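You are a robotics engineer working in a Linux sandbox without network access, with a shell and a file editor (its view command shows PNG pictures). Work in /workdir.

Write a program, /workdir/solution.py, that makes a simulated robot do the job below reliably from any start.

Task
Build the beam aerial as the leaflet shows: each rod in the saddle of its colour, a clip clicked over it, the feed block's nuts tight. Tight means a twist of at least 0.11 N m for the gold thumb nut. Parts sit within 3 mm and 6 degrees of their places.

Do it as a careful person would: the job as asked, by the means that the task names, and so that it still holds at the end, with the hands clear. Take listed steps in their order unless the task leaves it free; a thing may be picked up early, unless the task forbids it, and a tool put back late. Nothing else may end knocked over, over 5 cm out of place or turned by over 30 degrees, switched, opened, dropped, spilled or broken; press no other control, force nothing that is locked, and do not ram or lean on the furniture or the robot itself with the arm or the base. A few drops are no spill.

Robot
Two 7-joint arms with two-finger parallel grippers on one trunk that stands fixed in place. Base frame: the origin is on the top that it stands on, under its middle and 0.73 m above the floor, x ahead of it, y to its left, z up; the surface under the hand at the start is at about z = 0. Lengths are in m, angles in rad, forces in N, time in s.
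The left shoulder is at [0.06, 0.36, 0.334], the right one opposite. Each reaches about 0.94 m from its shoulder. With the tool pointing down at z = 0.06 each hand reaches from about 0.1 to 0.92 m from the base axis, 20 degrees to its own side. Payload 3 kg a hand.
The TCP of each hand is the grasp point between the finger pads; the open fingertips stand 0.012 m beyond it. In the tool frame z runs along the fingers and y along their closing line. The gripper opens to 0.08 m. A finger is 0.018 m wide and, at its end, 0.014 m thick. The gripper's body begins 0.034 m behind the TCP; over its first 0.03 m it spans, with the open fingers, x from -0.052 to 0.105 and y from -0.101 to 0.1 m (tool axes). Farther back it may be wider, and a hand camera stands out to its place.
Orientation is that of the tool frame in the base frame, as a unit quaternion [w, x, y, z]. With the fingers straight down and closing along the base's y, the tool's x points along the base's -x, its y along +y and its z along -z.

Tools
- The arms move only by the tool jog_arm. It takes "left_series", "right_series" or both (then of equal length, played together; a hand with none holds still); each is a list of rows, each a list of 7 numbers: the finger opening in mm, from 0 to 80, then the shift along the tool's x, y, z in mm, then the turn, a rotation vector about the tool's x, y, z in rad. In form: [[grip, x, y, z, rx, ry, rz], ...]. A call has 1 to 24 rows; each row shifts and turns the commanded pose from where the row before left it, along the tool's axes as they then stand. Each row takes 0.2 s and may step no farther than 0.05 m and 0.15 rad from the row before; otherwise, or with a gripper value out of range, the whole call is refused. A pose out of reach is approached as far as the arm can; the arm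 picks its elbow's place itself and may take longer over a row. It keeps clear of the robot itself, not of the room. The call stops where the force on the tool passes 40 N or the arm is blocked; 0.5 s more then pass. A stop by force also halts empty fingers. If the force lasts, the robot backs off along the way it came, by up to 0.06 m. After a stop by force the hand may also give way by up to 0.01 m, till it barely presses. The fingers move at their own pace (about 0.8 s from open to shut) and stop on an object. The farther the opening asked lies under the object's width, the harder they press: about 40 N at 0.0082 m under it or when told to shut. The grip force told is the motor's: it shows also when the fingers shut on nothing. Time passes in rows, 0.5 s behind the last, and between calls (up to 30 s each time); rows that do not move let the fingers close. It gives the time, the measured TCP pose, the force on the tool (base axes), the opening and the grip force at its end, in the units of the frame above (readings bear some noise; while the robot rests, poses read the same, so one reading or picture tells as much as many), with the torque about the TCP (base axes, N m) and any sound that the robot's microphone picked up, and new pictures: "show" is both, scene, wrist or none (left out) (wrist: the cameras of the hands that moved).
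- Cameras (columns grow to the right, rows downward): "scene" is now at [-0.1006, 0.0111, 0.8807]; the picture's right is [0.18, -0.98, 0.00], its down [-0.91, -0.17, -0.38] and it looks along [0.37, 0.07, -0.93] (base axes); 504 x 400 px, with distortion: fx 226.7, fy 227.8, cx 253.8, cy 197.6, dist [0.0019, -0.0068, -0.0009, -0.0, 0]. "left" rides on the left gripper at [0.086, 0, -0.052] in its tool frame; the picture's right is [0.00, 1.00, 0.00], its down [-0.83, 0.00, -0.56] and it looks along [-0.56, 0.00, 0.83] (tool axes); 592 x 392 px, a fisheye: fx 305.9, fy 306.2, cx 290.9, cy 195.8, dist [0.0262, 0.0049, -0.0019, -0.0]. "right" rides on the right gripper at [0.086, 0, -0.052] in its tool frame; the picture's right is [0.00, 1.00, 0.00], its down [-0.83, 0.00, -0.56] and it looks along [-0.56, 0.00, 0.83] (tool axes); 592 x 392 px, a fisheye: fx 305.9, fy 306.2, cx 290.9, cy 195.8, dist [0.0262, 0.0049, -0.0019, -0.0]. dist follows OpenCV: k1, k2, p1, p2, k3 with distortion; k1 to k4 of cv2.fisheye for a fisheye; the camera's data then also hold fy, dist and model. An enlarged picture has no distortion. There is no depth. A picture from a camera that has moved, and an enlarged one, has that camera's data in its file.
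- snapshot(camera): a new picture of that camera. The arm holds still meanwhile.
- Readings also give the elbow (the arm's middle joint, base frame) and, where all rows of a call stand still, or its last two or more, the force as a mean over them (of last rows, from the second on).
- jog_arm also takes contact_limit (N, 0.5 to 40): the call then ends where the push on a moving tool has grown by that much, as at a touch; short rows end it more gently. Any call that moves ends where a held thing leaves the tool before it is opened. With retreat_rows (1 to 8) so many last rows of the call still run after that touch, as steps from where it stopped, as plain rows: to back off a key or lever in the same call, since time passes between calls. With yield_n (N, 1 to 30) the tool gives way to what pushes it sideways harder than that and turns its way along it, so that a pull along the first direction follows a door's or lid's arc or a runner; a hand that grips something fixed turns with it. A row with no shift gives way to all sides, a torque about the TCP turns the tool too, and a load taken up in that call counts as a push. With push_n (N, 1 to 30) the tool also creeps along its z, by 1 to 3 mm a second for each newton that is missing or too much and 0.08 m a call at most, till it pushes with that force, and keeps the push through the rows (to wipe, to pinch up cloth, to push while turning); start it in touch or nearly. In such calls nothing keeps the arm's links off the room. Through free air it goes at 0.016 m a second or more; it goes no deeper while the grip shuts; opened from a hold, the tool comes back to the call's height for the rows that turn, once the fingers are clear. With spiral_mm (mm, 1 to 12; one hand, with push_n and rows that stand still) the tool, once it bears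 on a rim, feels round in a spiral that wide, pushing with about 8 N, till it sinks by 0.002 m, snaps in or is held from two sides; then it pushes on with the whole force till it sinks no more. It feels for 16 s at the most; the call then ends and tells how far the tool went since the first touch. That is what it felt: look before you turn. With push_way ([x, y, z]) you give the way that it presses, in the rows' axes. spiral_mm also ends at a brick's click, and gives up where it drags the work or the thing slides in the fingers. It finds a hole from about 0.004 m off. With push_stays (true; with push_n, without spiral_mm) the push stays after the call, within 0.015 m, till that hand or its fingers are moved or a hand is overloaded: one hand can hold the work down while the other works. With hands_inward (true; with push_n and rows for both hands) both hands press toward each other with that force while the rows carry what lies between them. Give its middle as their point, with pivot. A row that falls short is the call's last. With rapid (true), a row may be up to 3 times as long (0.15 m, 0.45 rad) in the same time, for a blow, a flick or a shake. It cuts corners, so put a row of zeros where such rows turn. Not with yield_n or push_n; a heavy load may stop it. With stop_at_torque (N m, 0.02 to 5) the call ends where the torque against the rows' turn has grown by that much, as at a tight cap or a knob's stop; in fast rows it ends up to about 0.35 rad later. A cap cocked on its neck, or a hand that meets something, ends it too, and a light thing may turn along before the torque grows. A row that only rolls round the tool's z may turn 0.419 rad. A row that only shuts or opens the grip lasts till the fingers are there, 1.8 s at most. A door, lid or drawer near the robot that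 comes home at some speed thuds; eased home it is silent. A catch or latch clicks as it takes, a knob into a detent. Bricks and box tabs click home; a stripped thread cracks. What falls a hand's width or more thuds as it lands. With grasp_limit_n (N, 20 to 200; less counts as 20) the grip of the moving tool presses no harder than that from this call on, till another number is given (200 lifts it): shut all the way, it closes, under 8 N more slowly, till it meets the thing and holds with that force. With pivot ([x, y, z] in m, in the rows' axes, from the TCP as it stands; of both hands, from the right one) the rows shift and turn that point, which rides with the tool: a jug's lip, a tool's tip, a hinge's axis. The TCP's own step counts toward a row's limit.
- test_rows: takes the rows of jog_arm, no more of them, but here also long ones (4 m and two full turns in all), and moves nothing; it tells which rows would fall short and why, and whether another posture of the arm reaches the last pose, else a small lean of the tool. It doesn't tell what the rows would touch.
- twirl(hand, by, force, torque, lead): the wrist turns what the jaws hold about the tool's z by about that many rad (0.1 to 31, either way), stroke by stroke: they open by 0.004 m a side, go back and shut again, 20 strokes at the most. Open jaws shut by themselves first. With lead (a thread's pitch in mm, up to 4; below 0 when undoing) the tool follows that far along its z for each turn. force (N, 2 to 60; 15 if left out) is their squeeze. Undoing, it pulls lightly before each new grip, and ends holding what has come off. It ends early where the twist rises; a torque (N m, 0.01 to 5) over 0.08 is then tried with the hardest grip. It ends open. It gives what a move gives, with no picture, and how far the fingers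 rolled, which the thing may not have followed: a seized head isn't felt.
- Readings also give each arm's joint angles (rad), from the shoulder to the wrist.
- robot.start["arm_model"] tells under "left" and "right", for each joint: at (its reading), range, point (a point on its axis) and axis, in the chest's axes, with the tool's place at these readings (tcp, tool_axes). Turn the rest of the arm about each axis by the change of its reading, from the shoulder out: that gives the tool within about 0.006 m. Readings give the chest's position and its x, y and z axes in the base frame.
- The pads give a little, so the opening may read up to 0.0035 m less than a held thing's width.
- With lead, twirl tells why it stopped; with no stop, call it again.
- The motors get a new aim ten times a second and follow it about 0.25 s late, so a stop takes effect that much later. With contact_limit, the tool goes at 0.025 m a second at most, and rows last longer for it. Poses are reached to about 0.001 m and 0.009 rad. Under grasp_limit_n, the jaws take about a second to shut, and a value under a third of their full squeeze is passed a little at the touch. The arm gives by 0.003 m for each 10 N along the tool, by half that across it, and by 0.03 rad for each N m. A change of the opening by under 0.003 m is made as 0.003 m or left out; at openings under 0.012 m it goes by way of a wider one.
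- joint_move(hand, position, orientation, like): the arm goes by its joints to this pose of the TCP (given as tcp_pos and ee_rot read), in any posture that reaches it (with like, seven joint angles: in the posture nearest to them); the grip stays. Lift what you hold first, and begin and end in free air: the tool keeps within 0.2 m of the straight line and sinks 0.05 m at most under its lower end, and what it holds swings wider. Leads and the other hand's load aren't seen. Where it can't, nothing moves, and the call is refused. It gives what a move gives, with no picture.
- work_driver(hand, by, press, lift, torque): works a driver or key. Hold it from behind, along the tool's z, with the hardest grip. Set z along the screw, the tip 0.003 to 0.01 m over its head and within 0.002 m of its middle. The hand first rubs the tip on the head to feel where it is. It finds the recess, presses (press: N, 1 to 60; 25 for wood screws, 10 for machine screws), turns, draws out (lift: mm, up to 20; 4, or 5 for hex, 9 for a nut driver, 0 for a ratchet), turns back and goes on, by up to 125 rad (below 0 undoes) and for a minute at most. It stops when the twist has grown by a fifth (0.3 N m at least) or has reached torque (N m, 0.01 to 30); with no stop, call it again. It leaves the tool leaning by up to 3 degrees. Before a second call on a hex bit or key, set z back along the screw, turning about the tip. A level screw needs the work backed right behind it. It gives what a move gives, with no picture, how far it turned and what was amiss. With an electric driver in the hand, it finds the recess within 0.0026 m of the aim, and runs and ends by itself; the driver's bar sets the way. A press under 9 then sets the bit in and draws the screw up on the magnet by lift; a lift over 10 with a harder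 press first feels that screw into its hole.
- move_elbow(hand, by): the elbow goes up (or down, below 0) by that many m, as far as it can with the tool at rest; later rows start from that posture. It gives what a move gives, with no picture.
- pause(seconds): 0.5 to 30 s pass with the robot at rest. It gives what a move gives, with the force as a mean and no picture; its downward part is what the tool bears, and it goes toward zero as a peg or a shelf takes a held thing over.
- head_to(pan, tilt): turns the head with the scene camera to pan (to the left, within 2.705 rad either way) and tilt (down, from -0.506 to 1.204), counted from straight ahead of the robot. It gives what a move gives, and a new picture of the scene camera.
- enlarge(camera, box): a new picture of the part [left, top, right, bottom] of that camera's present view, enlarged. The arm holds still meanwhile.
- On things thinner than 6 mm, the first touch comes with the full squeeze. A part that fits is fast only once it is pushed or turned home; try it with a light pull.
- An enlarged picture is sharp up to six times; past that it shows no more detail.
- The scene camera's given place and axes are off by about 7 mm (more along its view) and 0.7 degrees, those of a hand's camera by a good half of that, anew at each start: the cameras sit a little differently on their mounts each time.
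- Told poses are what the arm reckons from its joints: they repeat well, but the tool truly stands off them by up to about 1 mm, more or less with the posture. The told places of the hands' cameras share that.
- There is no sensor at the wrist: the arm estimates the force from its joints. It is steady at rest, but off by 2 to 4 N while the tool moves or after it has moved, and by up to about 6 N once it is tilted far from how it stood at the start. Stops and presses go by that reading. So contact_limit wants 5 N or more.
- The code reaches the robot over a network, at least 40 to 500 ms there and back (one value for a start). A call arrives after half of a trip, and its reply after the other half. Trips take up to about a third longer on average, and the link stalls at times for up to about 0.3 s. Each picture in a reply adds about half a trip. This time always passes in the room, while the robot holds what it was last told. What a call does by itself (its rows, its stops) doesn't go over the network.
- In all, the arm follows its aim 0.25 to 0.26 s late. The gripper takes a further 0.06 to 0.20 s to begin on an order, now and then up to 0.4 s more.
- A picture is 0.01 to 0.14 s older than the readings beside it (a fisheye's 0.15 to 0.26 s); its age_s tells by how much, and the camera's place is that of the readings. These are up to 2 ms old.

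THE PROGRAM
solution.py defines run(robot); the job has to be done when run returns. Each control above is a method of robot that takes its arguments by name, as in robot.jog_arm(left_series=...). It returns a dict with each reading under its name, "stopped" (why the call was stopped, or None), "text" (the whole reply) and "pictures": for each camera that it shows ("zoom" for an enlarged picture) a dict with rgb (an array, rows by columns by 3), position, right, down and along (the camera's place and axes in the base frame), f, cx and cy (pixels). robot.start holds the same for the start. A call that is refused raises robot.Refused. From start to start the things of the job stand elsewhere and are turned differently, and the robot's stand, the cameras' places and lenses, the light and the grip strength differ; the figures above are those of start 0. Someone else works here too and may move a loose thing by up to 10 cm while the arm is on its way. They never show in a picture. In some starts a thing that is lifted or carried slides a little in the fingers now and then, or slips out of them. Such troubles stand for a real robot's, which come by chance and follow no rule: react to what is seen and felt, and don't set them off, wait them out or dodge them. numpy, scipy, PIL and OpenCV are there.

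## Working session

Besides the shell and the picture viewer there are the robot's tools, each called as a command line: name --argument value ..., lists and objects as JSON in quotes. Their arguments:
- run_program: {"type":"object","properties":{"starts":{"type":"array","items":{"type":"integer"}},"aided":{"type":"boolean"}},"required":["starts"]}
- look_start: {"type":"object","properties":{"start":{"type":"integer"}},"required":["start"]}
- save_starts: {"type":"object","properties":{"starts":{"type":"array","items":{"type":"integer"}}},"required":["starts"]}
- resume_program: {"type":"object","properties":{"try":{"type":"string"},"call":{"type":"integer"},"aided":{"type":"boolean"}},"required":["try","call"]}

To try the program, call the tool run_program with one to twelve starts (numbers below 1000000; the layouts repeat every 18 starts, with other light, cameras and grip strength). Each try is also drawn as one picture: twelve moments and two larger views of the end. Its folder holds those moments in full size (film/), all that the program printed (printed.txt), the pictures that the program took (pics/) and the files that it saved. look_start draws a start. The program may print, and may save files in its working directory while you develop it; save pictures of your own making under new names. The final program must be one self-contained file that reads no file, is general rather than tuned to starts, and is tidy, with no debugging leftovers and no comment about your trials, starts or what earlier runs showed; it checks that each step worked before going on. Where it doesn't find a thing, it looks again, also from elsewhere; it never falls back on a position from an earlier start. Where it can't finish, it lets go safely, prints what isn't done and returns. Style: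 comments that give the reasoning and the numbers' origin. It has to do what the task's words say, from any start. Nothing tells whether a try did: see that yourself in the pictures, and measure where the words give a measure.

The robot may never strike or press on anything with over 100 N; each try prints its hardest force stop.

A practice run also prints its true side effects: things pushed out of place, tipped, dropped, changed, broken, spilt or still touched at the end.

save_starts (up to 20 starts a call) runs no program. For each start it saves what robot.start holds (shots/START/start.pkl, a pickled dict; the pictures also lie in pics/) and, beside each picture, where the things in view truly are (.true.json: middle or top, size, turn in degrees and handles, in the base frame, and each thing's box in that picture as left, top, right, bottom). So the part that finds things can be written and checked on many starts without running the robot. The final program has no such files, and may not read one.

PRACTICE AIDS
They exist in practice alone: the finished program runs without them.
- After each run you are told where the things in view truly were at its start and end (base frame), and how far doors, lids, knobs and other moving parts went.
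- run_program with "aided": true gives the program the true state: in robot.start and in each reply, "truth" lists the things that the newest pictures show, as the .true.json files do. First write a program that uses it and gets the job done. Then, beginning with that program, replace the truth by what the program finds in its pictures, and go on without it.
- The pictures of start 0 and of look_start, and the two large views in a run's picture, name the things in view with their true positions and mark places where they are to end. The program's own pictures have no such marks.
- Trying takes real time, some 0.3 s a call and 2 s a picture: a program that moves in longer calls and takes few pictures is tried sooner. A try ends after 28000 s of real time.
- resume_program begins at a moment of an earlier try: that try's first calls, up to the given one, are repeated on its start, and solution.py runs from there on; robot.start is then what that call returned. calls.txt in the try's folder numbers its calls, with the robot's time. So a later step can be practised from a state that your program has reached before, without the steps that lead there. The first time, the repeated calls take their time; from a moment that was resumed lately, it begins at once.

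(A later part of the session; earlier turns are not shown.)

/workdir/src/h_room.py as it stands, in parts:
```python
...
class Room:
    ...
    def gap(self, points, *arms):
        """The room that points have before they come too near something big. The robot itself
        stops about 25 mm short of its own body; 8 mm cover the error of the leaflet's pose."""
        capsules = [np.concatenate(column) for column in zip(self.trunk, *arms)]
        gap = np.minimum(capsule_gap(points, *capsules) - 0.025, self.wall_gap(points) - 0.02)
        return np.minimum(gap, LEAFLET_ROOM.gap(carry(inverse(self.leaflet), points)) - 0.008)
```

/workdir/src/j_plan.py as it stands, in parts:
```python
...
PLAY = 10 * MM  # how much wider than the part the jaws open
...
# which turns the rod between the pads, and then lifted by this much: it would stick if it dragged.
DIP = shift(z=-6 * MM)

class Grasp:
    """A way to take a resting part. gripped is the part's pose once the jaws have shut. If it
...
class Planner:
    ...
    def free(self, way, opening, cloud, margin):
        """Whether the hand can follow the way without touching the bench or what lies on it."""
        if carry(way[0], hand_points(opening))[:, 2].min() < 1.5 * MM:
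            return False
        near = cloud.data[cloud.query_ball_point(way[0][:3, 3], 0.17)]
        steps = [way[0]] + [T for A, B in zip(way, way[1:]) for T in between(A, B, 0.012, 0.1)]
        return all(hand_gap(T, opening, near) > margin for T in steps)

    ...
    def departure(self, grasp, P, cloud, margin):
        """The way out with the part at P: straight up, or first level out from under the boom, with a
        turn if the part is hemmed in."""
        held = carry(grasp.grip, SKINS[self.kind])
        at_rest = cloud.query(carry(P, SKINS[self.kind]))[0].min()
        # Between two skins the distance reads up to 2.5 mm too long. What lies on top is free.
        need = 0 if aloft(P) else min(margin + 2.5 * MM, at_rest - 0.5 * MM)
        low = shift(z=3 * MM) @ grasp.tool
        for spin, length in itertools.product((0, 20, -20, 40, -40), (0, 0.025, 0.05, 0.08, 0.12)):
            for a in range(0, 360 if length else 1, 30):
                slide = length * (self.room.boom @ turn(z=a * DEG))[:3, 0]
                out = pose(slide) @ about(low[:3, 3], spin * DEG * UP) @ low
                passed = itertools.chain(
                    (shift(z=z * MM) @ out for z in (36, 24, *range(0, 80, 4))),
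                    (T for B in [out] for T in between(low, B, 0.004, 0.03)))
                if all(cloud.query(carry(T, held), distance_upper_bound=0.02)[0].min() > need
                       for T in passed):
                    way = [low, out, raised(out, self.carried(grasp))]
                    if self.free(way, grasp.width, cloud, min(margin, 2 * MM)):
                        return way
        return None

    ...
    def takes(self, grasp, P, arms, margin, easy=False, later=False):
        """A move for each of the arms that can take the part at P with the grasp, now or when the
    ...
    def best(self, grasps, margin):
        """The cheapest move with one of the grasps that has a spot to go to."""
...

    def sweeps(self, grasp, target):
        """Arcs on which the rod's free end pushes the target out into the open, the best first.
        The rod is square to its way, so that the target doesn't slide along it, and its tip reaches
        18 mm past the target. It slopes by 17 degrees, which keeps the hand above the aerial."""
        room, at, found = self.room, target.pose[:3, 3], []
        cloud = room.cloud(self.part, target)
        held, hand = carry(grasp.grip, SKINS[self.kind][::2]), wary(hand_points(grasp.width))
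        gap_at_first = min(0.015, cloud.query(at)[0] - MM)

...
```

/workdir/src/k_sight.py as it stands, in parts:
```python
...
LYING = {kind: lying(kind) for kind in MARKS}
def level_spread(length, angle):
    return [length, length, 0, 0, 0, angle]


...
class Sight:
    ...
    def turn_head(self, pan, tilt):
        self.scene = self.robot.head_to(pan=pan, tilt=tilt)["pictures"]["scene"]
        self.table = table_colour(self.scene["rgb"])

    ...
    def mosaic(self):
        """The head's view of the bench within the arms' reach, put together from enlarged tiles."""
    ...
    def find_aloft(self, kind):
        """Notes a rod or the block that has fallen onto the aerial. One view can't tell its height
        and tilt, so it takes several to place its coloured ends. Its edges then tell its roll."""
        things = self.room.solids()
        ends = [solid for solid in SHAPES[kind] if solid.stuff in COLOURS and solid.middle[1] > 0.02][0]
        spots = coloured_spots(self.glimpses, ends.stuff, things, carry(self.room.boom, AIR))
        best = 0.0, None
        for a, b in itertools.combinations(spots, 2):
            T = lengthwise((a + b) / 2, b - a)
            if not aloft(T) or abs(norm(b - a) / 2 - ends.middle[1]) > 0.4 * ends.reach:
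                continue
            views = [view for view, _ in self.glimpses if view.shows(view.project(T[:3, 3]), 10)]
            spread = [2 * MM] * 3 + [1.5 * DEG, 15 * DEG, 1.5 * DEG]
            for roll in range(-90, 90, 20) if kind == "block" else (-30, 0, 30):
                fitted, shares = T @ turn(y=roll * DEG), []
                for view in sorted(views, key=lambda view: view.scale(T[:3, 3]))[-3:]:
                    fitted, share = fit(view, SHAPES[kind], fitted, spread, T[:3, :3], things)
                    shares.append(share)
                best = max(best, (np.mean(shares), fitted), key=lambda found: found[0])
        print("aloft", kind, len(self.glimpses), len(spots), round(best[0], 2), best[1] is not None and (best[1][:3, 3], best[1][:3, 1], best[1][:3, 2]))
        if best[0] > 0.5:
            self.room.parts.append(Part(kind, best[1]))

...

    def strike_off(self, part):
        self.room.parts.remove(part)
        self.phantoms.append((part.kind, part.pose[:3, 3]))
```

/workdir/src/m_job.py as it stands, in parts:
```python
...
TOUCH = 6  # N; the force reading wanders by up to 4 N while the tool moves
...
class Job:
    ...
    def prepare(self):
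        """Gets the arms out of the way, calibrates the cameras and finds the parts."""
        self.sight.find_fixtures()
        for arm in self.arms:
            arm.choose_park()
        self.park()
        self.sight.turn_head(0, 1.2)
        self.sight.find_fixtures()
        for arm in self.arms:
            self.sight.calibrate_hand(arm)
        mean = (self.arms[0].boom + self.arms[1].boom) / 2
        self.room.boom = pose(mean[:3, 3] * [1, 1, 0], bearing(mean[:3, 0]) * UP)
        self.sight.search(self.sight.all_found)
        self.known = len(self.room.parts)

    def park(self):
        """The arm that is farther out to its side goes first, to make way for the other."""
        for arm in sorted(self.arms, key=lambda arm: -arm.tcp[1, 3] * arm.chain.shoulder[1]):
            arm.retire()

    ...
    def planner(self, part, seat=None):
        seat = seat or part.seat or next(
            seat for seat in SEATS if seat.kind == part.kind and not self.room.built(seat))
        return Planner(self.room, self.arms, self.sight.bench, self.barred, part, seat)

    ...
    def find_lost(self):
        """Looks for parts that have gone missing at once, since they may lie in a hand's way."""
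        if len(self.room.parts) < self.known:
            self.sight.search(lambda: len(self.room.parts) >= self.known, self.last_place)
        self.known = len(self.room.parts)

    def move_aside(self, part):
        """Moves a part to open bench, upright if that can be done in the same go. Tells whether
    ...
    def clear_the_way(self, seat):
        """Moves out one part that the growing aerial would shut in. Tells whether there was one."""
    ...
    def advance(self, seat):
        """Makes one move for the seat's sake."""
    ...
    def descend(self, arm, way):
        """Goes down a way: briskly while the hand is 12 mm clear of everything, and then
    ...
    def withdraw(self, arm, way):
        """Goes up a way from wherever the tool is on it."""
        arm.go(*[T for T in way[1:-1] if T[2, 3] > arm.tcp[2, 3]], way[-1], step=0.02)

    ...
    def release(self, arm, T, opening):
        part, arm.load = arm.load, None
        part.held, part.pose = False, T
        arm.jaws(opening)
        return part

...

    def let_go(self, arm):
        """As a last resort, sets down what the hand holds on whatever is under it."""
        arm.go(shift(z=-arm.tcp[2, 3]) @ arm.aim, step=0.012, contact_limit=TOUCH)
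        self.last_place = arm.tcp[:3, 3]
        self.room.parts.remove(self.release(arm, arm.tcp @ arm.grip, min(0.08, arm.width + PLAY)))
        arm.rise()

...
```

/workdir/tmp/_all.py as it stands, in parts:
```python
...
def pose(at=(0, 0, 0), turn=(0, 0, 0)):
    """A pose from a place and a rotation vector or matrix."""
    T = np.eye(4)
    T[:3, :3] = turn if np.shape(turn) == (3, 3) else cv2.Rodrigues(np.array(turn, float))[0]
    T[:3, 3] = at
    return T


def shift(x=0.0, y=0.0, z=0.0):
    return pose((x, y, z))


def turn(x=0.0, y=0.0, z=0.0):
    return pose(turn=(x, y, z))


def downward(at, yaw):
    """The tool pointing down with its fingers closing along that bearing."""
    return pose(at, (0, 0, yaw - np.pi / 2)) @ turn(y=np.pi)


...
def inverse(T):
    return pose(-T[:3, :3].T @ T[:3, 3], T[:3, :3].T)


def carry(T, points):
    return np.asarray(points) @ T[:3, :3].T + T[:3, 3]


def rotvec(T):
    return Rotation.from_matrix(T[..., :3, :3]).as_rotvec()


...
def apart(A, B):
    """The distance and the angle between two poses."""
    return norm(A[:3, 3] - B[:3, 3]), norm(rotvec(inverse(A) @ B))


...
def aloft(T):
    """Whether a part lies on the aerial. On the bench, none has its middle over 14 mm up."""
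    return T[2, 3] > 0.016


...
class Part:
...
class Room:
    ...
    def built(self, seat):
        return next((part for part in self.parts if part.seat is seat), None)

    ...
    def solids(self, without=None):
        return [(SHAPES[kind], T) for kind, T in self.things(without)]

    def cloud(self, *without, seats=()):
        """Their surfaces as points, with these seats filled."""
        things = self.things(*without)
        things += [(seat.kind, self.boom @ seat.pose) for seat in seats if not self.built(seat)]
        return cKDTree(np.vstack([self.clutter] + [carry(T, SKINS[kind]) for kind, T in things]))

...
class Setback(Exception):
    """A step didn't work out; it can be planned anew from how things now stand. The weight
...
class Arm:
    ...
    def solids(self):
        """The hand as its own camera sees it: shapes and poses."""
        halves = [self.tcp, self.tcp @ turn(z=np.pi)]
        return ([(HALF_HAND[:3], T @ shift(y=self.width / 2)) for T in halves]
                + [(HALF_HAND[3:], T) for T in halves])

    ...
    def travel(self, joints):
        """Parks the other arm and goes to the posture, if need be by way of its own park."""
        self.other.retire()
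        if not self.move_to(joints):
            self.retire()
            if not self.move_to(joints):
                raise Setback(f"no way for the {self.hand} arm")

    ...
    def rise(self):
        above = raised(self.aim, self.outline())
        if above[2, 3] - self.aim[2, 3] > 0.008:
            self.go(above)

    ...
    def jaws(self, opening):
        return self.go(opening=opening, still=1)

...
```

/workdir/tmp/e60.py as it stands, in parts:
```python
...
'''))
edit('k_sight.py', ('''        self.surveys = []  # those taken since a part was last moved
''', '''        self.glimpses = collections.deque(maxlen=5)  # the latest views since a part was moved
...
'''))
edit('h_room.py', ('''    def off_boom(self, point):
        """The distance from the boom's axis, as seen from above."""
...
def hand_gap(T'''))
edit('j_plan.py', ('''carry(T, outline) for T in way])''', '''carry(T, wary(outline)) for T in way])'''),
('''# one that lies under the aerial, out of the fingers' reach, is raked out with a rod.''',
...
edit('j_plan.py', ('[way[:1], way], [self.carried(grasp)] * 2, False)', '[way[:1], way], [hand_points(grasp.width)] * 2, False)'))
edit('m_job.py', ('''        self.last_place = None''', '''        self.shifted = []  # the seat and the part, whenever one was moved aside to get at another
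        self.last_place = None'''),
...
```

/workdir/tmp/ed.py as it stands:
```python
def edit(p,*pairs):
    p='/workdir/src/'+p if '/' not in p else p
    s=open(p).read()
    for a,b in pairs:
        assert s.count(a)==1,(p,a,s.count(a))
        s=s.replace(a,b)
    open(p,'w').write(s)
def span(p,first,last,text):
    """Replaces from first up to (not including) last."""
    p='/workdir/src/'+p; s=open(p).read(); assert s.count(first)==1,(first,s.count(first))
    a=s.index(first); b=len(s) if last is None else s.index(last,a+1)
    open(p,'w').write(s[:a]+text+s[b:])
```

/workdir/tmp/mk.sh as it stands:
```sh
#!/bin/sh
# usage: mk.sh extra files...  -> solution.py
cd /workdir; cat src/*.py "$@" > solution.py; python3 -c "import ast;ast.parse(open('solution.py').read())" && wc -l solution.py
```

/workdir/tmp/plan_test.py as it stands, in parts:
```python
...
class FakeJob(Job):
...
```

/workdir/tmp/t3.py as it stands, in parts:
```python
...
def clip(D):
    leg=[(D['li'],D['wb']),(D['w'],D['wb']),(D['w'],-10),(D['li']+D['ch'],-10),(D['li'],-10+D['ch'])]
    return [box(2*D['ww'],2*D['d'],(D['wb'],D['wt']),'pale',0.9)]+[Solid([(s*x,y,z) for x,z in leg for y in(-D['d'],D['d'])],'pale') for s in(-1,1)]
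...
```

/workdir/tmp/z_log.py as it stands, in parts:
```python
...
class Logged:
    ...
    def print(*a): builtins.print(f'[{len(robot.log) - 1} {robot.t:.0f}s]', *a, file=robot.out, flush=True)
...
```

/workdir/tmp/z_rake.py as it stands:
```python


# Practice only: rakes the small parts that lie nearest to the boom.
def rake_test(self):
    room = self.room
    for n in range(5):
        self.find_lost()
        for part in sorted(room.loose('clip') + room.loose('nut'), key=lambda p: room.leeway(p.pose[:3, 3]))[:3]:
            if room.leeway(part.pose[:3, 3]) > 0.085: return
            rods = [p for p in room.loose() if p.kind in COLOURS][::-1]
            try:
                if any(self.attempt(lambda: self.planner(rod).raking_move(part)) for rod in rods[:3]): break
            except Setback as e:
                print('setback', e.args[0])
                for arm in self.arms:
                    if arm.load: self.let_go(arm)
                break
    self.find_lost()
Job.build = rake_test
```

View /workdir/tmp/o.png

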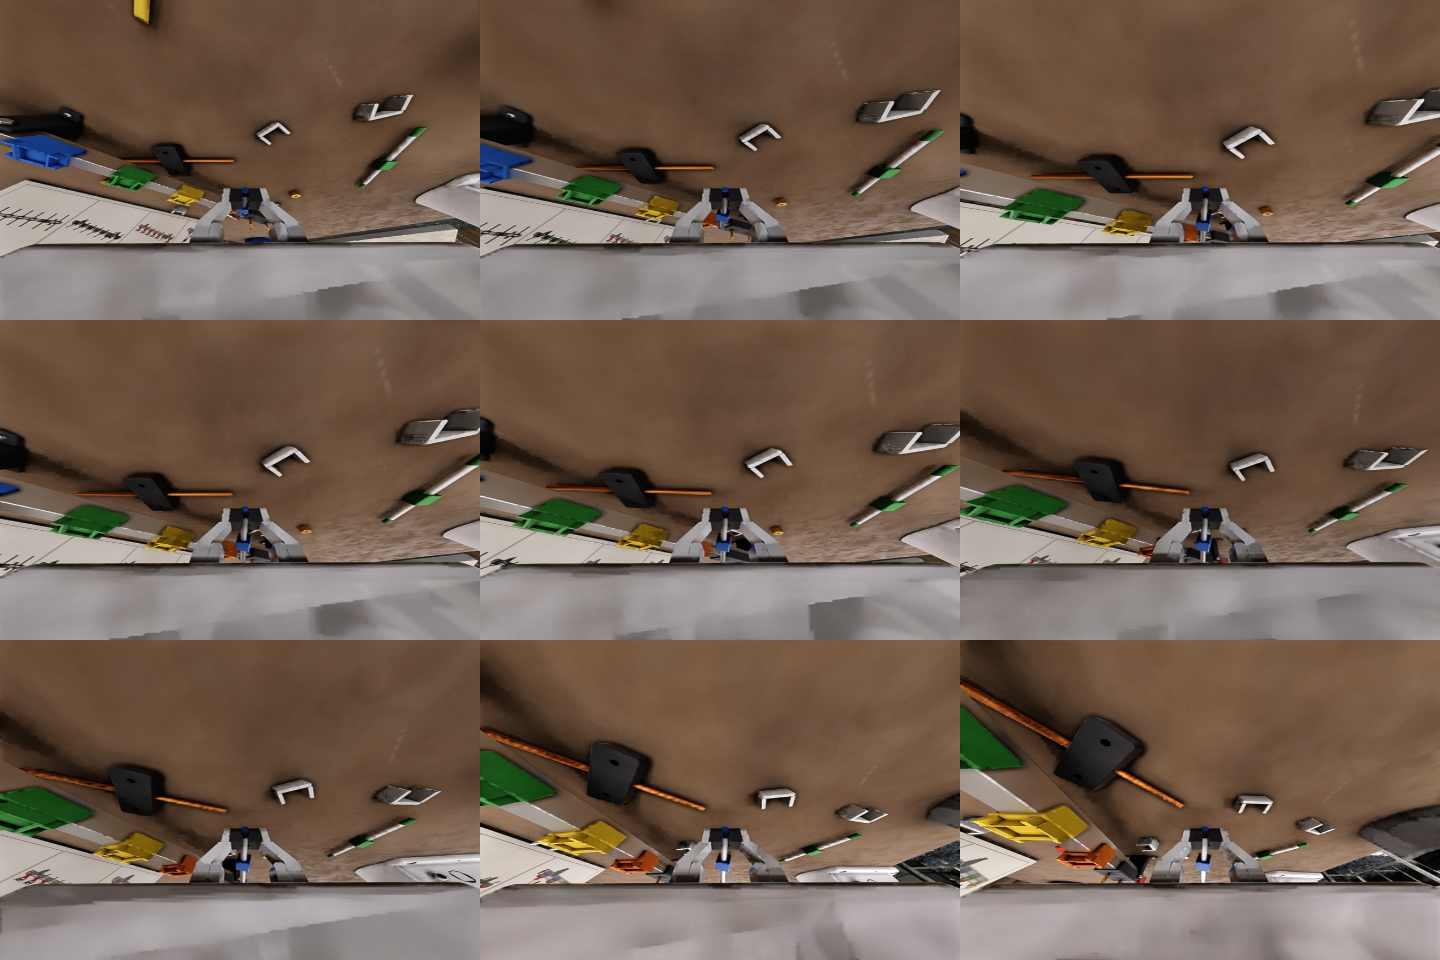

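```bash
cd /workdir/tmp; cat plan_test.py t53.py t43.py; cat ed.py; sed -n 1,130p ../src/d_fit.py
```

```text
import sys; sys.path.insert(0,'/workdir/tmp')
from dev import *
load(globals())
LAY=pickle.load(open('/workdir/tmp/layouts.pkl','rb'))
if not any(k=='yellow' for k,T in LAY[11]['parts']): LAY[11]['parts'].append(('yellow',pose((0.156,-0.564,0.007),(0,0,1.0))))
if sum(k=='nut' for k,T in LAY[12]['parts'])<2: LAY[12]['parts'].append(('nut',pose((0.147,0,0.007))))
class Fake:
    class Refused(Exception): pass
    def __init__(s,n): s.start=pickle.load(open(f'/workdir/shots/{n}/start.pkl','rb'))
class FakeBench:
    def __init__(s,room): s.room=room
    def ok(s,P,r):
        room=s.room; loc=carry(inverse(room.boom),P); yc=(inverse(room.boom)@room.leaflet)[0,3]
        return (room.wall_gap(P)>r)&(room.wall_gap(P)<0.83-r)&(np.abs(loc[:,0]-yc)<0.55)&(capsule_gap(P,*room.trunk)>r)&(LEAFLET_ROOM.gap(carry(inverse(room.leaflet),P))>r)&(P[:,0]>0)
    def spots(s):
        g=np.array([(x,y,0) for x in np.arange(0,0.8,0.03) for y in np.arange(-0.75,0.75,0.03)]); return g[s.ok(g,0.06)]
    def bears(s,P): return s.ok(P,0.03).all()
class FakeJob(Job):
    def __init__(s,n,parts=None):
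        super().__init__(Fake(n)); L=LAY[n]; room=s.room
        room.boom=L['boom']; room.leaflet=L['leaflet']@shift(y=-0.095); room.parts=[Part(k,resting(k,T)) for k,T in parts or L['parts']]
        for a in s.arms: a.choose_park()
        for a in s.arms: a.joints=a.park; a.tcp=a.chain.forward(a.park)[0]
        s.sight.bench=FakeBench(room); s.out=[]; s.stats=dict(moves=0,vias=0,fail=0,travel=0)
        s.sight.search=lambda *a: None
    def forget(s,near=None): raise RuntimeError('stuck')
    def trav(s,a,q):
        for arm,goal in((a.other,a.other.park),(a,q)):
            if np.abs(arm.joints-goal).max()>0.01:
                r=next(filter(None,(arm.route(goal,k) for k in range(3))),None)
                if not r: s.out.append('NOROUTE'); r=[goal]; s.stats['fail']+=1
                s.stats['vias']+=len(r)-1
                for v in r: s.stats['travel']+=1.1+1.5*np.abs(v-arm.joints).max(); arm.joints=v
                arm.tcp=arm.chain.forward(arm.joints)[0]
    def carry_out(s,m,replan,seat):
        a,part=m.arm,m.part; a.opening=m.grasp.opening; s.trav(a,m.joints)
        q=a.traced(a.joints,m.way_in[-1],m.way_in[::-1][1:]+m.way_out,0.0)
        if q is None: s.out.append('TRACE'); s.stats['fail']+=1
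        else: a.joints=q
        a.load,a.grip,a.width=part,m.grasp.grip,m.grasp.width; s.trav(a,m.next_joints); a.load=None
        t=m.grasp.tool; lean=np.arcsin(t[2,0])/DEG; roll=np.arcsin(t[2,1])/DEG; slide=norm((m.way_out[1]-m.way_out[0])[:3,3])/MM; skew=apart(part.pose,m.grasp.gripped)[1]/DEG
        tip=m.seated is None and m.rest[2,2]>part.pose[2,2]+.5
        s.out.append(f"{part.kind[:3]}{a.hand[0].upper()}{'+' if m.seated is not None else '^' if tip else '>'}{m.cost:.1f}"+(f'/l{lean:.0f}' if abs(lean)>1 and not tip else '')+(f'/r{roll:.0f}' if abs(roll)>1 else '')+(f'/k{skew:.0f}' if skew>1 else '')+(f'/s{slide:.0f}' if slide>1 else ''))
        if m.seated is not None: part.seat=seat; part.pose=s.room.boom@m.seated
        else: part.pose=m.rest; part.tries=2
        s.stats['moves']+=1
def play(n,parts=None):
    job=FakeJob(n,parts); t=time.time()
    try: job.build()
    except (Setback,RuntimeError) as e:
        seat=next(x for x in SEATS if not job.room.built(x)); job.out.append(f'FAIL {seat.name} {[p.pose[:2,3].round(3) for p in job.room.loose(seat.kind)]}')
    job.stats['cpu']=time.time()-t
    print(n,{k:round(v) for k,v in job.stats.items()},' '.join(o for o in job.out if not ('+' in o or '^' in o) or '/' in o or (o[4] in '+^' and float(o[5:])>1.8)),flush=True); return job
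if __name__=='__main__':
    for n in map(int,sys.argv[1:]): play(n)
# offline: parts near the robot's columns, post and the wall
from plan_test import *
rng=np.random.default_rng(int(sys.argv[1]))
for trial in range(int(sys.argv[2])):
    n=rng.integers(18); job=FakeJob(n); room=job.room
    kind=rng.choice(['clip','nut']); room.parts.remove(room.loose(kind)[0])
    while True:
        p=np.array([rng.uniform(0.05,0.8),rng.uniform(-0.5,0.5),0])
        T=pose(p)@turn(z=rng.uniform(0,6.3))@LYING[kind][0][0]
        g=capsule_gap(p,*room.trunk); w=room.wall_gap(p)
        if room.cloud().query(carry(T,SKINS[kind]))[0].min()>0.003 and 0.02<min(g,w)<0.06 and LEAFLET_ROOM.gap(carry(inverse(room.leaflet),p))>0.05 and job.sight.within_reach(p): break
    t=Part(kind,T); room.parts.append(t); t0=time.time(); got=[]
    job.carry_out=lambda m,r,s: got.append(m)
    job.move_aside(t); m=got[0] if got else None
    d='NONE' if not m else 'grasp' if not m.sweep else f"rake {m.part.kind} {m.arm.hand} lean {np.arcsin(m.grasp.tool[2,0])/DEG:.0f} n {len(m.sweep.arc)} end {m.sweep.end[:2].round(3)}"
    print(n,kind,p[:2].round(3),'trunk' if g<w else 'wall',round(min(g,w),3),d,f'{time.time()-t0:.0f}s',flush=True)
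# offline: can a clip under the aerial be raked out?
from plan_test import *
rng=np.random.default_rng(int(sys.argv[1])); stage=sys.argv[2]; ok=0
for trial in range(int(sys.argv[3])):
    n=rng.integers(18); job=FakeJob(n); room=job.room
    kind='clip' if stage=='late' else rng.choice(['clip','nut'])
    if stage=='late':
        room.parts=[]
        for s in SEATS[:-1]: p=Part(s.kind,room.boom@s.pose); p.seat=s; room.parts.append(p)
    else: room.parts.remove(room.loose(kind)[0])
    while True:
        x,y=rng.uniform(-0.25,0.23),rng.uniform(-1,1)*(0.06 if stage=='late' else 0.02)
        T=pose(carry(room.boom,(x,y,0)))@turn(z=rng.uniform(0,6.3))@LYING[kind][0][0]
        if room.cloud().query(carry(T,SKINS[kind]))[0].min()>0.003: break
    t=Part(kind,T); room.parts.append(t); t0=time.time(); got=[]
    job.carry_out=lambda m,r,s: got.append(m)
    job.move_aside(t); m=got[0] if got else None
    d='NONE' if not m else 'grasp' if not m.sweep else f"rake {m.part.kind} {m.arm.hand} lean {np.arcsin(m.grasp.tool[2,0])/DEG:.0f} n {len(m.sweep.arc)} end {carry(inverse(room.boom),m.sweep.end)[:2].round(3)}"
    print(n,kind,round(x,3),round(y,3),d,f'{time.time()-t0:.0f}s',flush=True)
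def edit(p,*pairs):
    p='/workdir/src/'+p if '/' not in p else p
    s=open(p).read()
    for a,b in pairs:
        assert s.count(a)==1,(p,a,s.count(a))
        s=s.replace(a,b)
    open(p,'w').write(s)
def span(p,first,last,text):
    """Replaces from first up to (not including) last."""
    p='/workdir/src/'+p; s=open(p).read(); assert s.count(first)==1,(first,s.count(first))
    a=s.index(first); b=len(s) if last is None else s.index(last,a+1)
    open(p,'w').write(s[:a]+text+s[b:])

EDGE = 0.07  # Grain changes the log colour by about 0.02, a true edge by 0.1 or more.


def nudged(T, axes, step):
    """T after a shift and a turn about its own origin, both along the given axes."""
    return pose(T[:3, 3] + axes @ step[:3], turn(*(axes @ step[3:]))[:3, :3] @ T[:3, :3])


class Edges:
    """Where a picture has edges near those of a shape. Offsets are in pixels along the normals."""

    def __init__(self, view, solids, T, axes, spread, blockers, most=600):
        self.view = view
        found = edges_seen(view, solids, T, blockers)
        chosen = np.random.default_rng(0).permutation(len(found[0]))[:most]
        self.points, self.normals, self.outline = (a[chosen] for a in found)
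        self.weights = np.where(self.outline, 1.0, 0.6)
        if len(self.points) < 12:
            return
        self.pixels = view.project(carry(T, self.points))
        self.slopes = np.column_stack([self.offsets(nudged(T, axes, 1e-3 * step)) * 1e3
                                       for step in np.diag(spread)])
        self.fine = max(0.9, 0.15 * MM * view.scale(carry(T, self.points.mean(0))))
        self.reach = int(min(110, np.abs(self.slopes).sum(1).max() + 4 * self.fine))
        steps = np.arange(-self.reach - 2, self.reach + 3)
        line = self.pixels[:, None] + steps[:, None] * self.normals[:, None]
        aside = 1.3 * self.normals[:, None, ::-1] * [1, -1]
        left, middle, right = (view.profile(line + k * aside) for k in (-1, 0, 1))
        colours = (left + middle + right) / 3
        # An edge that crosses the line at a slant changes the colour sideways too: take that off.
        change = norm(colours[:, 2:] - colours[:, :-2]) - 0.6 * norm(right - left)[:, 1:-1]
        before, here, after = change[:, :-2], change[:, 1:-1], change[:, 2:]
        peak = (here >= before) & (here > after) & (here > 0)
        self.strength = np.where(peak, here ** 2 / (here ** 2 + EDGE ** 2), 0).astype(np.float32)
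        self.sharp = np.where(peak, here, 0)
        self.places = steps[2:-2] + np.where(
            peak, 0.5 * (after - before) / np.maximum(2 * here - before - after, 1e-6), 0)

    def offsets(self, T):
        return ((self.view.project(carry(T, self.points)) - self.pixels) * self.normals).sum(1)

    def search(self):
        """The step, in units of the spread, that puts most edges on edges: a cloud of guesses
        is narrowed round the best, while the edges are blurred less and less."""
        rng = np.random.default_rng(0)
        free = norm(self.slopes.T) > 0
        typical = np.sqrt((self.slopes ** 2).sum(1).mean())
        guesses = rng.uniform(-1, 1, (4000, 6)) * free
        rows = np.arange(len(self.points))
        for size in (0.1, 0.06, 0.035, 0.02, 0.01):
            width = max(self.fine, size * typical)
            spill = np.exp(-0.5 * (np.arange(-int(3 * width), int(3 * width) + 1) / width) ** 2)
            table = np.minimum(cv2.filter2D(self.strength, -1, spill[None],
                                            borderType=cv2.BORDER_CONSTANT), 1)
            columns = np.clip(np.rint(guesses @ self.slopes.T) + self.reach, 0, 2 * self.reach)
            scores = table[rows, columns.astype(int)] @ self.weights / self.weights.sum()
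            best = guesses[np.argsort(0.01 * (guesses ** 2).sum(1) - scores)[:60]]
            guesses = np.vstack([best, np.repeat(best, 25, 0)
                                 + rng.normal(0, 1.5 * size, (1500, 6)) * free]).clip(-1.1, 1.1)
        return best[0]

    def match(self, offsets, width):
        """For each point the picture's edge that is strongest and nearest, and its worth."""
        near = np.exp(-0.5 * ((self.places - offsets[:, None]) / width) ** 2)
        rows, columns = np.arange(len(near)), (np.sqrt(self.sharp) * near).argmax(1)
        return self.places[rows, columns], self.strength[rows, columns] * near[rows, columns]


def fit(view, solids, T, spread, axes=np.eye(3), blockers=()):
    """Moves a shape from T onto its edges in the picture, by up to spread (three shifts and
    three turns along the axes). Gives the pose and the share of its outline that was found."""
    spread = np.array(spread, float)
    edges = Edges(view, solids, T, axes, spread, blockers)
    if len(edges.points) < 12:
        return T, 0.0
    start, step = T, edges.search()
    # The search was linear in the step, so take the edges anew where it ended.
    edges = Edges(view, solids, nudged(start, axes, step * spread), axes, spread, blockers)
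    if len(edges.points) < 12:
        return T, 0.0
    for width in edges.fine * np.array([3, 2.5, 2, 2, 1.5, 1.5, 1.5]):
        offsets = edges.offsets(nudged(start, axes, step * spread))
        places, worth = edges.match(offsets, width)
        # Points on one edge err together, so all of them count as about 20 measurements.
        weighted = edges.slopes.T * worth * edges.weights * 20 / len(worth) / edges.fine ** 2
        step = step + np.linalg.solve(weighted @ edges.slopes + 4 * np.eye(6),
                                      weighted @ (places - offsets) - 4 * step)
    T = nudged(start, axes, step * spread)
    worth = edges.match(edges.offsets(T), 2 * edges.fine)[1]
    return T, float(worth[edges.outline].mean()) if edges.outline.any() else 0.0


def refit(view, kind, T, blockers):
    """Fits a part that should be at T, but may be off by 7 mm and 14 degrees every way. So wide a
    search gains up to 0.1 by chance, so it has to beat a narrow one clearly."""
    spread = np.array([MM, MM, MM, 2 * DEG, 2 * DEG, 2 * DEG * (kind != "nut")])
    narrow, wide = (fit(view, SHAPES[kind], T, size * spread, blockers=blockers) for size in (1.5, 7))
    return wide if wide[1] > narrow[1] + 0.15 else narrow


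def calibrate(views, poses, blockers, boom=None):
    """The true camera's pose in the told one, and the boom's pose if that isn't given, from one
    camera's views of the boom and the boom's pose as fitted in each of them alone."""
    tiny = np.full(6, 1e-4)
    seen = [Edges(v, SHAPES["boom"], T, np.eye(3), tiny, b)
            for v, T, b in zip(views, poses, blockers)]
    matches = [e.match(np.zeros(len(e.points)), 2 * e.fine) for e in seen]
    # How far off things may be: the camera on its mount (a hand's camera about half as much as
    # the head's), the boom (it stands level on the bench), and the arm in each view.
    if boom is None:
        sigma = [[4 * MM] * 3, [0.35 * DEG] * 3, [10 * MM, 10 * MM, 0.4 * MM], [0.02 * DEG] * 2, [3 * DEG]]
        boom = pose(poses[0][:3, 3] * [1, 1, 0], (0, 0, bearing(poses[0][:3, 0])))
    else:
        sigma = [[5 * MM, 5 * MM, 9 * MM], [0.5 * DEG] * 3, [0.2 * MM] * 3, [0.02 * DEG] * 3]
    sigma = np.concatenate(sigma + [[0.25 * MM] * 3, [0.03 * DEG] * 3] * len(views))

    def unpack(x):
        x = (x * sigma).reshape(-1, 6)
        return pose(x[0, :3], x[0, 3:]), nudged(boom, np.eye(3), x[1]), x[2:]

    def misfit(x):
        fix, placed, slack = unpack(x)
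        out = [x]
        for e, (places, worth), off in zip(seen, matches, slack):
            T = e.view.camera @ inverse(e.view.told @ fix @ pose(off[:3], off[3:])) @ placed
            out.append((e.offsets(T) - places) / e.fine * np.sqrt(worth * 60 / len(worth)))
        return np.concatenate(out)

    return unpack(least_squares(misfit, np.zeros(len(sigma))).x)[:2]
```

```bash
cd /workdir/tmp; export OMP_NUM_THREADS=1 OPENBLAS_NUM_THREADS=1; cp -r ../src src_025; python3 - <<'E'
from ed import *
edit('j_plan.py',
("""        # Between two skins the distance reads up to 2.5 mm too long. What lies on top is free.
        need = 0 if aloft(P) else min(margin + 2.5 * MM, at_rest - 0.5 * MM)
""","""        # Between two skins the distance reads up to 2.5 mm too long. What lies on top is free.
        need = 0 if P is self.part.pose and aloft(P) else min(margin + 2.5 * MM, at_rest - 0.5 * MM)
"""),
("DIP = shift(z=-6 * MM)","DIP = shift(z=-4 * MM)"))
edit('k_sight.py',
("""        if best[0] > 0.5:
            self.room.parts.append""","""        if best[0] > 0.62:  # A true find scores 0.7 or more, a false one up to 0.55.
            self.room.parts.append"""),
("""    def strike_off(self, part):""",'''    def skewed_rods(self):
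        """The built rods that the head doesn't see lying square to the boom within 4 degrees."""
        room = self.room
        self.turn_head(0, 1.2)
        view = self.mosaic()
        boom = fit(view, SHAPES["boom"], room.boom, level_spread(4 * MM, DEG), blockers=room.solids()[:-2])[0]
        for rod in [part for part in room.parts if part.seat and part.kind in COLOURS]:
            should = boom @ rod.seat.pose
            T, share = fit(view, SHAPES[rod.kind], should, level_spread(2 * MM, 12 * DEG), blockers=room.solids(rod))
            print("final", rod.kind, round(share, 2), (inverse(should) @ T)[:2, 3] / MM, round(rotvec(inverse(should) @ T)[2] / DEG, 1))
            if share < 0.4 or apart(T, should)[1] > 4 * DEG:
                yield rod

    def strike_off(self, part):'''))
edit('j_plan.py',
("""    def sweeps(self, grasp, target):""",'''    def squaring_moves(self):
        """Ways to shut the jaws on a built rod's shaft, 50 mm from its hub. They open wide enough
        for a rod that is 12 degrees askew."""
        P = self.room.boom @ self.seat.pose
        for y, yaw in itertools.product((-0.05, 0.05), (0, np.pi)):
            grasp = Grasp(0, P @ downward((0, y, 6 * MM), yaw), 6 * MM, 0.038, P)
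            yield from self.takes(grasp, self.part.pose, self.arms, 3 * MM)

    def sweeps(self, grasp, target):'''))
span('m_job.py','    def let_go(self, arm):',None,'''    def set_square(self, rod):
        """A knock can swivel a rod by 10 degrees, even under its clip. Jaws that shut on its shaft
        where that should lie set it square again. Tells whether they did."""
        for move in sorted(self.planner(rod).squaring_moves(), key=lambda move: move.cost)[:2]:
            arm = move.arm
            arm.travel(move.joints)
            arm.jaws(move.grasp.opening)
            way = [arm.boom @ inverse(self.room.boom) @ T for T in move.way_in]
            if self.descend(arm, way) < 3 * MM:
                arm.jaws(0)
            square = 2 * MM < arm.width < move.grasp.width + MM
            print("squared", rod.kind, arm.width)
            arm.jaws(move.grasp.opening)
            self.withdraw(arm, way)
            if square:
                return True
        return False

    # The whole.

    def empty_hands(self):
        """As a last resort, sets down what a hand still holds on whatever is under it."""
        for arm in self.arms:
            if arm.load:
                arm.go(shift(z=-arm.tcp[2, 3]) @ arm.aim, step=0.012, contact_limit=TOUCH)
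                self.last_place = arm.tcp[:3, 3]
                self.room.parts.remove(self.release(arm, arm.tcp @ arm.grip, min(0.08, arm.width + PLAY)))
                arm.rise()

    def build(self):
        """Works through the leaflet in its order, and goes back to a step that has come undone."""
        trouble = dict.fromkeys(SEATS, 0.0)
        while seat := next((seat for seat in SEATS if not self.room.built(seat)), None):
            if trouble[seat] > 22:
                raise Setback(f"the {seat.name} can't be built in")
            trouble[seat] += 0.25  # so that no step can go on for ever
            try:
                self.empty_hands()
                self.find_lost()
                if not self.clear_the_way(seat):
                    self.advance(seat)
            except Setback as setback:
                print(f"{seat.name}: {setback}")
                trouble[seat] += setback.weight

    def assemble(self):
        self.prepare()
        self.build()
        self.park()
        for rod in list(self.sight.skewed_rods()):
            if not self.set_square(rod):
                rod.seat = None


def run(robot):
    job = Job(robot)
    for stage in (job.assemble, job.empty_hands, job.park):
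        try:
            stage()
        except (Setback, robot.Refused) as setback:
            print(f"Stopped: {setback}")
    undone = [seat.name for seat in SEATS if not job.room.built(seat)]
    print("Not done: " + ", ".join(undone) if undone else "The aerial is built.")
''')
edit('/workdir/tmp/z_rake.py',("""                for arm in self.arms:
                    if arm.load: self.let_go(arm)
""","""                self.empty_hands()
"""))
E
grep -n let_go z_*.py
cat > t57.py <<'E'
# offline: small parts near the leaflet's foot, aerial built; squaring moves
from plan_test import *
rng=np.random.default_rng(int(sys.argv[1]))
for trial in range(int(sys.argv[2])):
    n=rng.integers(18); job=FakeJob(n); room=job.room; room.parts=[]
    for s in SEATS[:-1]: p=Part(s.kind,room.boom@s.pose); p.seat=s; room.parts.append(p)
    sq=[len(list(job.planner(p).squaring_moves())) for p in room.parts if p.kind in COLOURS]
    while True:
        x,y=rng.uniform(-0.2,0.2),rng.uniform(-0.035,-0.01); yaw=rng.uniform(0,6.3)
        T=pose(carry(room.leaflet,(x,y,0)))@turn(z=yaw)@LYING['clip'][0][0]
        if room.cloud().query(carry(T,SKINS['clip']))[0].min()>0.003: break
    t=Part('clip',T); room.parts.append(t); t0=time.time(); got=[]
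    job.carry_out=lambda m,r,s: got.append(m)
    job.move_aside(t); m=got[0] if got else None
    d='NONE' if not m else 'grasp' if not m.sweep else f"rake {m.part.kind} {m.arm.hand}"
    print(n,sq,round(x,3),round(y,3),round(yaw/DEG)%180,d,f'{time.time()-t0:.0f}s',flush=True)
E
(timeout 500 python3 t57.py 1 12 > a.txt 2>&1 &) ; timeout 500 python3 t43.py 1 late 10; cat a.txt
```

```text
8 clip 0.206 -0.043 rake purple right lean -15 n 21 end [0.285 0.125] 7s
9 clip -0.1 -0.009 rake purple left lean -0 n 18 end [ 0.034 -0.099] 6s
4 clip 0.014 -0.057 rake purple left lean -0 n 10 end [-0.028 -0.137] 6s
7 clip 0.008 -0.02 rake purple right lean -0 n 9 end [-0.055 -0.071] 6s
2 clip -0.032 -0.044 rake purple left lean -0 n 13 end [ 0.041 -0.136] 6s
5 clip -0.152 -0.029 rake purple right lean -15 n 13 end [-0.195 -0.139] 6s
1 clip -0.017 0.058 rake purple left lean -0 n 10 end [-0.048  0.14 ] 7s
5 clip 0.098 0.005 rake purple left lean -0 n 21 end [-0.074  0.098] 5s
13 clip 0.216 0.002 rake purple left lean -0 n 23 end [0.31  0.119] 8s
2 clip 0.049 0.033 rake purple left lean -0 n 12 end [-0.019  0.114] 6s
8 [8, 8, 8, 8, 7, 7] 0.18 -0.031 162 grasp 0s
9 [7, 8, 8, 8, 8, 8] -0.075 -0.024 119 grasp 1s
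4 [6, 8, 8, 8, 8, 8] 0.02 -0.034 92 grasp 0s
7 [8, 8, 8, 8, 8, 4] 0.015 -0.027 105 grasp 1s
2 [8, 8, 8, 8, 6, 8] -0.019 -0.032 146 grasp 2s
5 [8, 8, 8, 8, 6, 8] -0.119 -0.028 91 grasp 0s
1 [8, 8, 8, 8, 8, 8] 0.09 -0.021 100 grasp 0s
5 [8, 8, 8, 8, 6, 8] -0.154 -0.019 100 NONE 6s
6 [8, 8, 8, 8, 8, 8] 0.167 -0.034 11 grasp 1s
11 [8, 8, 8, 7, 7, 4] -0.016 -0.033 51 grasp 1s
13 [8, 8, 8, 8, 8, 6] 0.037 -0.028 123 grasp 1s
15 [8, 8, 8, 8, 8, 4] 0.004 -0.022 92 grasp 0s
```

```bash
cd /workdir/tmp; export OMP_NUM_THREADS=1 OPENBLAS_NUM_THREADS=1; python3 - <<'E'
from ed import *
edit('h_room.py',
("""        stops about 25 mm short of its own body; 8 mm cover the error of the leaflet's pose.\"\"\"
""","""        stops about 25 mm short of its own body; 8 mm cover the error of the leaflet's pose. At its
        foot the fingertips may come nearer, since they feel their way down there.\"\"\"
"""),
("""        return np.minimum(gap, LEAFLET_ROOM.gap(carry(inverse(self.leaflet), points)) - 0.008)""",
"""        leaflet = LEAFLET_ROOM.gap(carry(inverse(self.leaflet), points))
        return np.minimum(gap, leaflet - 0.008 * (points[..., 2] > 0.025))"""))
E
cat z_stress.py; timeout 500 python3 t57.py 1 8 | tail -2; ./mk.sh tmp/z_log.py tmp/z_rake.py
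```

```text
# Practice only: lets parts fall near their seats on purpose, to try the recovery.
_build_in = Job.lower_into_seat
NAMES = dict(block='feed block', nut='thumb nut', clip='clip', **{c: c + ' aerial rod' for c in COLOURS})
def stress_build_in(self, arm, seat, seated):
    if not hasattr(self, 'rng'):
        self.rng = rng = np.random.default_rng(int(self.robot.start['pictures']['scene']['rgb'].astype(int).sum()))
        self.todo = set(rng.choice(np.arange(3, 9), 2, replace=False)) | set(rng.choice(np.arange(9, 15), 4, replace=False))
        self.todo |= {0} if rng.random() < 0.6 else set()
        self.todo |= {int(rng.integers(1, 3))} if rng.random() < 0.6 else set()
    k, rng = SEATS.index(seat), self.rng
    if k in self.todo:
        self.todo.remove(k)
        back = arm.aim
        if rng.random() < 0.25:
            there = shift(z=LOOK_LIFT[seat.kind]) @ arm.boom @ seated @ inverse(arm.grip)
        else:
            there = pose(self.room.boom[:3, :3] @ [rng.uniform(-0.04, 0.04), rng.uniform(-0.03, 0.03), -0.02]) @ about(back[:3, 3], rng.uniform(-0.6, 0.6) * UP) @ back
        arm.go(there)
        at = (arm.tcp @ arm.grip)[:3, 3]
        arm.note(self.robot.jog_arm(**{arm.hand + '_series': [[arm.width / MM + 12, 0, 0, 0, 0, 0, 0]] * 4}))
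        load, arm.load = arm.load, None
        arm.go(back, opening=arm.width); arm.go(opening=0, still=1); arm.load = load
        things = self.robot.snapshot(camera=arm.hand).get('truth') or []
        things = things['things'] if isinstance(things, dict) else things
        near = sorted((t for t in things if NAMES[seat.kind] in t['name']), key=lambda t: norm(np.array(t['centre'])[:2] - at[:2]))[:2]
        print('DROP', seat.name, carry(inverse(self.room.boom), at) / MM, [((carry(inverse(self.room.boom), t['centre']) / MM).round(), t['yaw'], t['tilt'], t['foot_top_z']) for t in near])
        arm.check_load()
    return _build_in(self, arm, seat, seated)
Job.lower_into_seat = stress_build_in
_build = Job.build
def stress_build(self):
    while True:
        try: return _build(self)
        except Setback as e:
            seat = next(s for s in SEATS if not self.room.built(s)); print('GIVEN UP', seat.name, e.args[0])
            if seat.kind == 'block': raise
            part = Part(seat.kind, shift(z=-1) @ self.room.boom); part.seat = seat; self.room.parts.append(part)
            for s in SEATS:
                if s.needs is seat: self.sight.skip = 1; p = Part(s.kind, shift(z=-1) @ self.room.boom); p.seat = s; self.room.parts.append(p)
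            for p in self.room.loose()[::-1]:
                if self.sight.missing(p.kind) < 0: self.room.parts.remove(p)
            self.known = len(self.room.parts)
Job.build = stress_build
1 [8, 8, 8, 8, 8, 8] 0.09 -0.021 100 grasp 0s
5 [8, 8, 8, 8, 6, 8] -0.154 -0.019 100 grasp 0s
2740 solution.py
```

run_program --starts '[4,10]' --aided true

```text
start 4: the program ran to its end; ended at 277 s after 131 calls; force stops 0; side effects: none; picture: runs/027_start4/film.png
truly, at the start (base frame, m): red aerial rod middle [0.37, 0.4, 0.007], turned -71.0 degrees; orange aerial rod middle [0.116, -0.134, 0.007], turned -6.0 degrees; yellow aerial rod middle [0.208, -0.194, 0.007], turned 151.0 degrees; green aerial rod middle [0.179, 0.187, 0.007], turned -80.0 degrees; blue aerial rod middle [0.276, -0.338, 0.007], turned -62.0 degrees; purple aerial rod middle [0.306, 0.223, 0.007], turned -27.0 degrees; black feed block middle [0.439, -0.058, 0.007], turned 166.0 degrees; white saddle clip middle [0.513, 0.075, 0.008], turned -85.0 degrees; white saddle clip middle [0.226, -0.025, 0.008], turned 146.0 degrees; white saddle clip middle [0.396, 0.312, 0.008], turned 115.0 degrees; white saddle clip middle [0.344, 0.074, 0.008], turned 28.0 degrees; white saddle clip middle [0.236, 0.036, 0.008], turned 132.0 degrees; white saddle clip middle [0.367, -0.253, 0.008], turned -177.0 degrees; gold thumb nut middle [0.312, -0.035, 0.007], turned -111.0 degrees; gold thumb nut middle [0.287, -0.165, 0.007], turned 8.0 degrees; aerial leaflet middle [0.677, 0.02, 0.133], turned -90.0 degrees
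truly, at the end (base frame, m): red aerial rod middle [0.37, 0.4, 0.007], turned -71.0 degrees; orange aerial rod middle [0.116, -0.134, 0.007], turned -6.0 degrees; yellow aerial rod middle [0.208, -0.194, 0.007], turned 151.0 degrees; green aerial rod middle [0.179, 0.187, 0.007], turned -80.0 degrees; blue aerial rod middle [0.276, -0.338, 0.007], turned -62.0 degrees; purple aerial rod middle [0.266, -0.009, 0.007], turned 62.0 degrees; black feed block middle [0.439, -0.058, 0.007], turned 166.0 degrees; white saddle clip middle [0.513, 0.075, 0.008], turned -85.0 degrees; white saddle clip middle [0.226, -0.025, 0.008], turned 146.0 degrees; white saddle clip middle [0.444, 0.382, 0.008], turned 31.0 degrees; white saddle clip middle [0.253, 0.105, 0.008], turned 105.0 degrees; white saddle clip middle [0.236, 0.036, 0.008], turned 132.0 degrees; white saddle clip middle [0.368, -0.352, 0.008], turned -170.0 degrees; gold thumb nut middle [0.305, -0.049, 0.007], turned -103.0 degrees; gold thumb nut middle [0.287, -0.165, 0.007], turned 8.0 degrees

start 10: the program ran to its end; ended at 264 s after 125 calls; force stops 0; side effects: none; picture: runs/027_start10/film.png
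truly, at the start (base frame, m): red aerial rod middle [0.477, 0.09, 0.007], turned 165.0 degrees; orange aerial rod middle [0.475, -0.469, 0.007], turned -3.0 degrees; yellow aerial rod middle [0.152, -0.207, 0.007], turned -72.0 degrees; green aerial rod middle [0.153, 0.118, 0.007], turned -37.0 degrees; blue aerial rod middle [0.288, -0.457, 0.007], turned 135.0 degrees; purple aerial rod middle [0.439, 0.339, 0.007], turned 160.0 degrees; black feed block middle [0.354, -0.095, 0.007], turned -135.0 degrees; white saddle clip middle [0.135, -0.001, 0.008], turned 155.0 degrees; white saddle clip middle [0.537, 0.016, 0.008], turned -82.0 degrees; white saddle clip middle [0.227, -0.045, 0.008], turned 0.0 degrees; white saddle clip middle [0.441, -0.261, 0.008], turned -2.0 degrees; white saddle clip middle [0.245, -0.271, 0.008], turned -143.0 degrees; white saddle clip middle [0.348, 0.07, 0.008], turned -83.0 degrees; gold thumb nut middle [0.485, -0.14, 0.007], turned -89.0 degrees; gold thumb nut middle [0.297, 0.124, 0.007], turned -60.0 degrees; aerial leaflet middle [0.677, -0.03, 0.133], turned -90.0 degrees
truly, at the end (base frame, m): red aerial rod middle [0.477, 0.09, 0.007], turned 165.0 degrees; orange aerial rod middle [0.475, -0.469, 0.007], turned -3.0 degrees; yellow aerial rod middle [0.152, -0.207, 0.007], turned -72.0 degrees; green aerial rod middle [0.153, 0.118, 0.007], turned -37.0 degrees; blue aerial rod middle [0.579, -0.391, 0.007], turned 106.0 degrees; purple aerial rod middle [0.439, 0.339, 0.007], turned 160.0 degrees; black feed block middle [0.354, -0.095, 0.007], turned -135.0 degrees; white saddle clip middle [0.18, -0.024, 0.008], turned 162.0 degrees; white saddle clip middle [0.537, 0.016, 0.008], turned -82.0 degrees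; white saddle clip middle [0.227, -0.045, 0.008], turned 0.0 degrees; white saddle clip middle [0.504, -0.289, 0.008], turned -10.0 degrees; white saddle clip middle [0.245, -0.271, 0.008], turned -143.0 degrees; white saddle clip middle [0.271, 0.105, 0.008], turned -166.0 degrees; gold thumb nut middle [0.485, -0.14, 0.007], turned -89.0 degrees
```

```bash
cd /workdir; grep -h "raked\|setback" runs/027_*/out.txt | cut -c1-200; cat > tmp/z_square.py <<'E'


# Practice only: knocks two built rods askew, to try the squaring.
_build2 = Job.build
def skew_build(self):
    _build2(self)
    rng = np.random.default_rng(int(self.robot.start['pictures']['scene']['rgb'].astype(int).sum()))
    for rod in [[p for p in self.room.parts if p.kind == c][0] for c in rng.choice(COLOURS, 1, replace=False)]:
        move = min(self.planner(rod).squaring_moves(), key=lambda move: move.cost); arm = move.arm
        arm.travel(move.joints); arm.jaws(0.038)
        self.descend(arm, move.way_in)
        arm.go(arm.aim @ shift(y=0.024 * rng.choice([-1, 1])), step=0.004, contact_limit=6)
        arm.go(move.way_in[0]); self.withdraw(arm, move.way_in)
        print('SKEWED', rod.kind)
Job.build = skew_build
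E
tmp/mk.sh tmp/z_log.py tmp/z_square.py
```

```text
[63 146s] raked True 0.0044 None 12 clip [0.3468 0.0704 0.008 ] [0.2388 0.0867 0.008 ]
[83 190s] raked True 0.0046 None 9 clip [ 0.4403 -0.2606  0.008 ] [ 0.518  -0.2818  0.008 ]
[101 224s] raked True 0.0046 None 7 clip [ 0.1343 -0.0002  0.008 ] [ 0.1914 -0.021   0.008 ]
[49 109s] raked True 0.0048 None 12 clip [ 0.3686 -0.2518  0.008 ] [ 0.3748 -0.3613  0.008 ]
[67 149s] raked True 0.0048 None 12 clip [0.3453 0.0756 0.008 ] [0.2426 0.0958 0.008 ]
[90 201s] raked True 0.0048 None 10 clip [0.3969 0.3128 0.008 ] [0.4573 0.3791 0.008 ]
[116 261s] setback the part slipped out of the fingers
2737 solution.py
```

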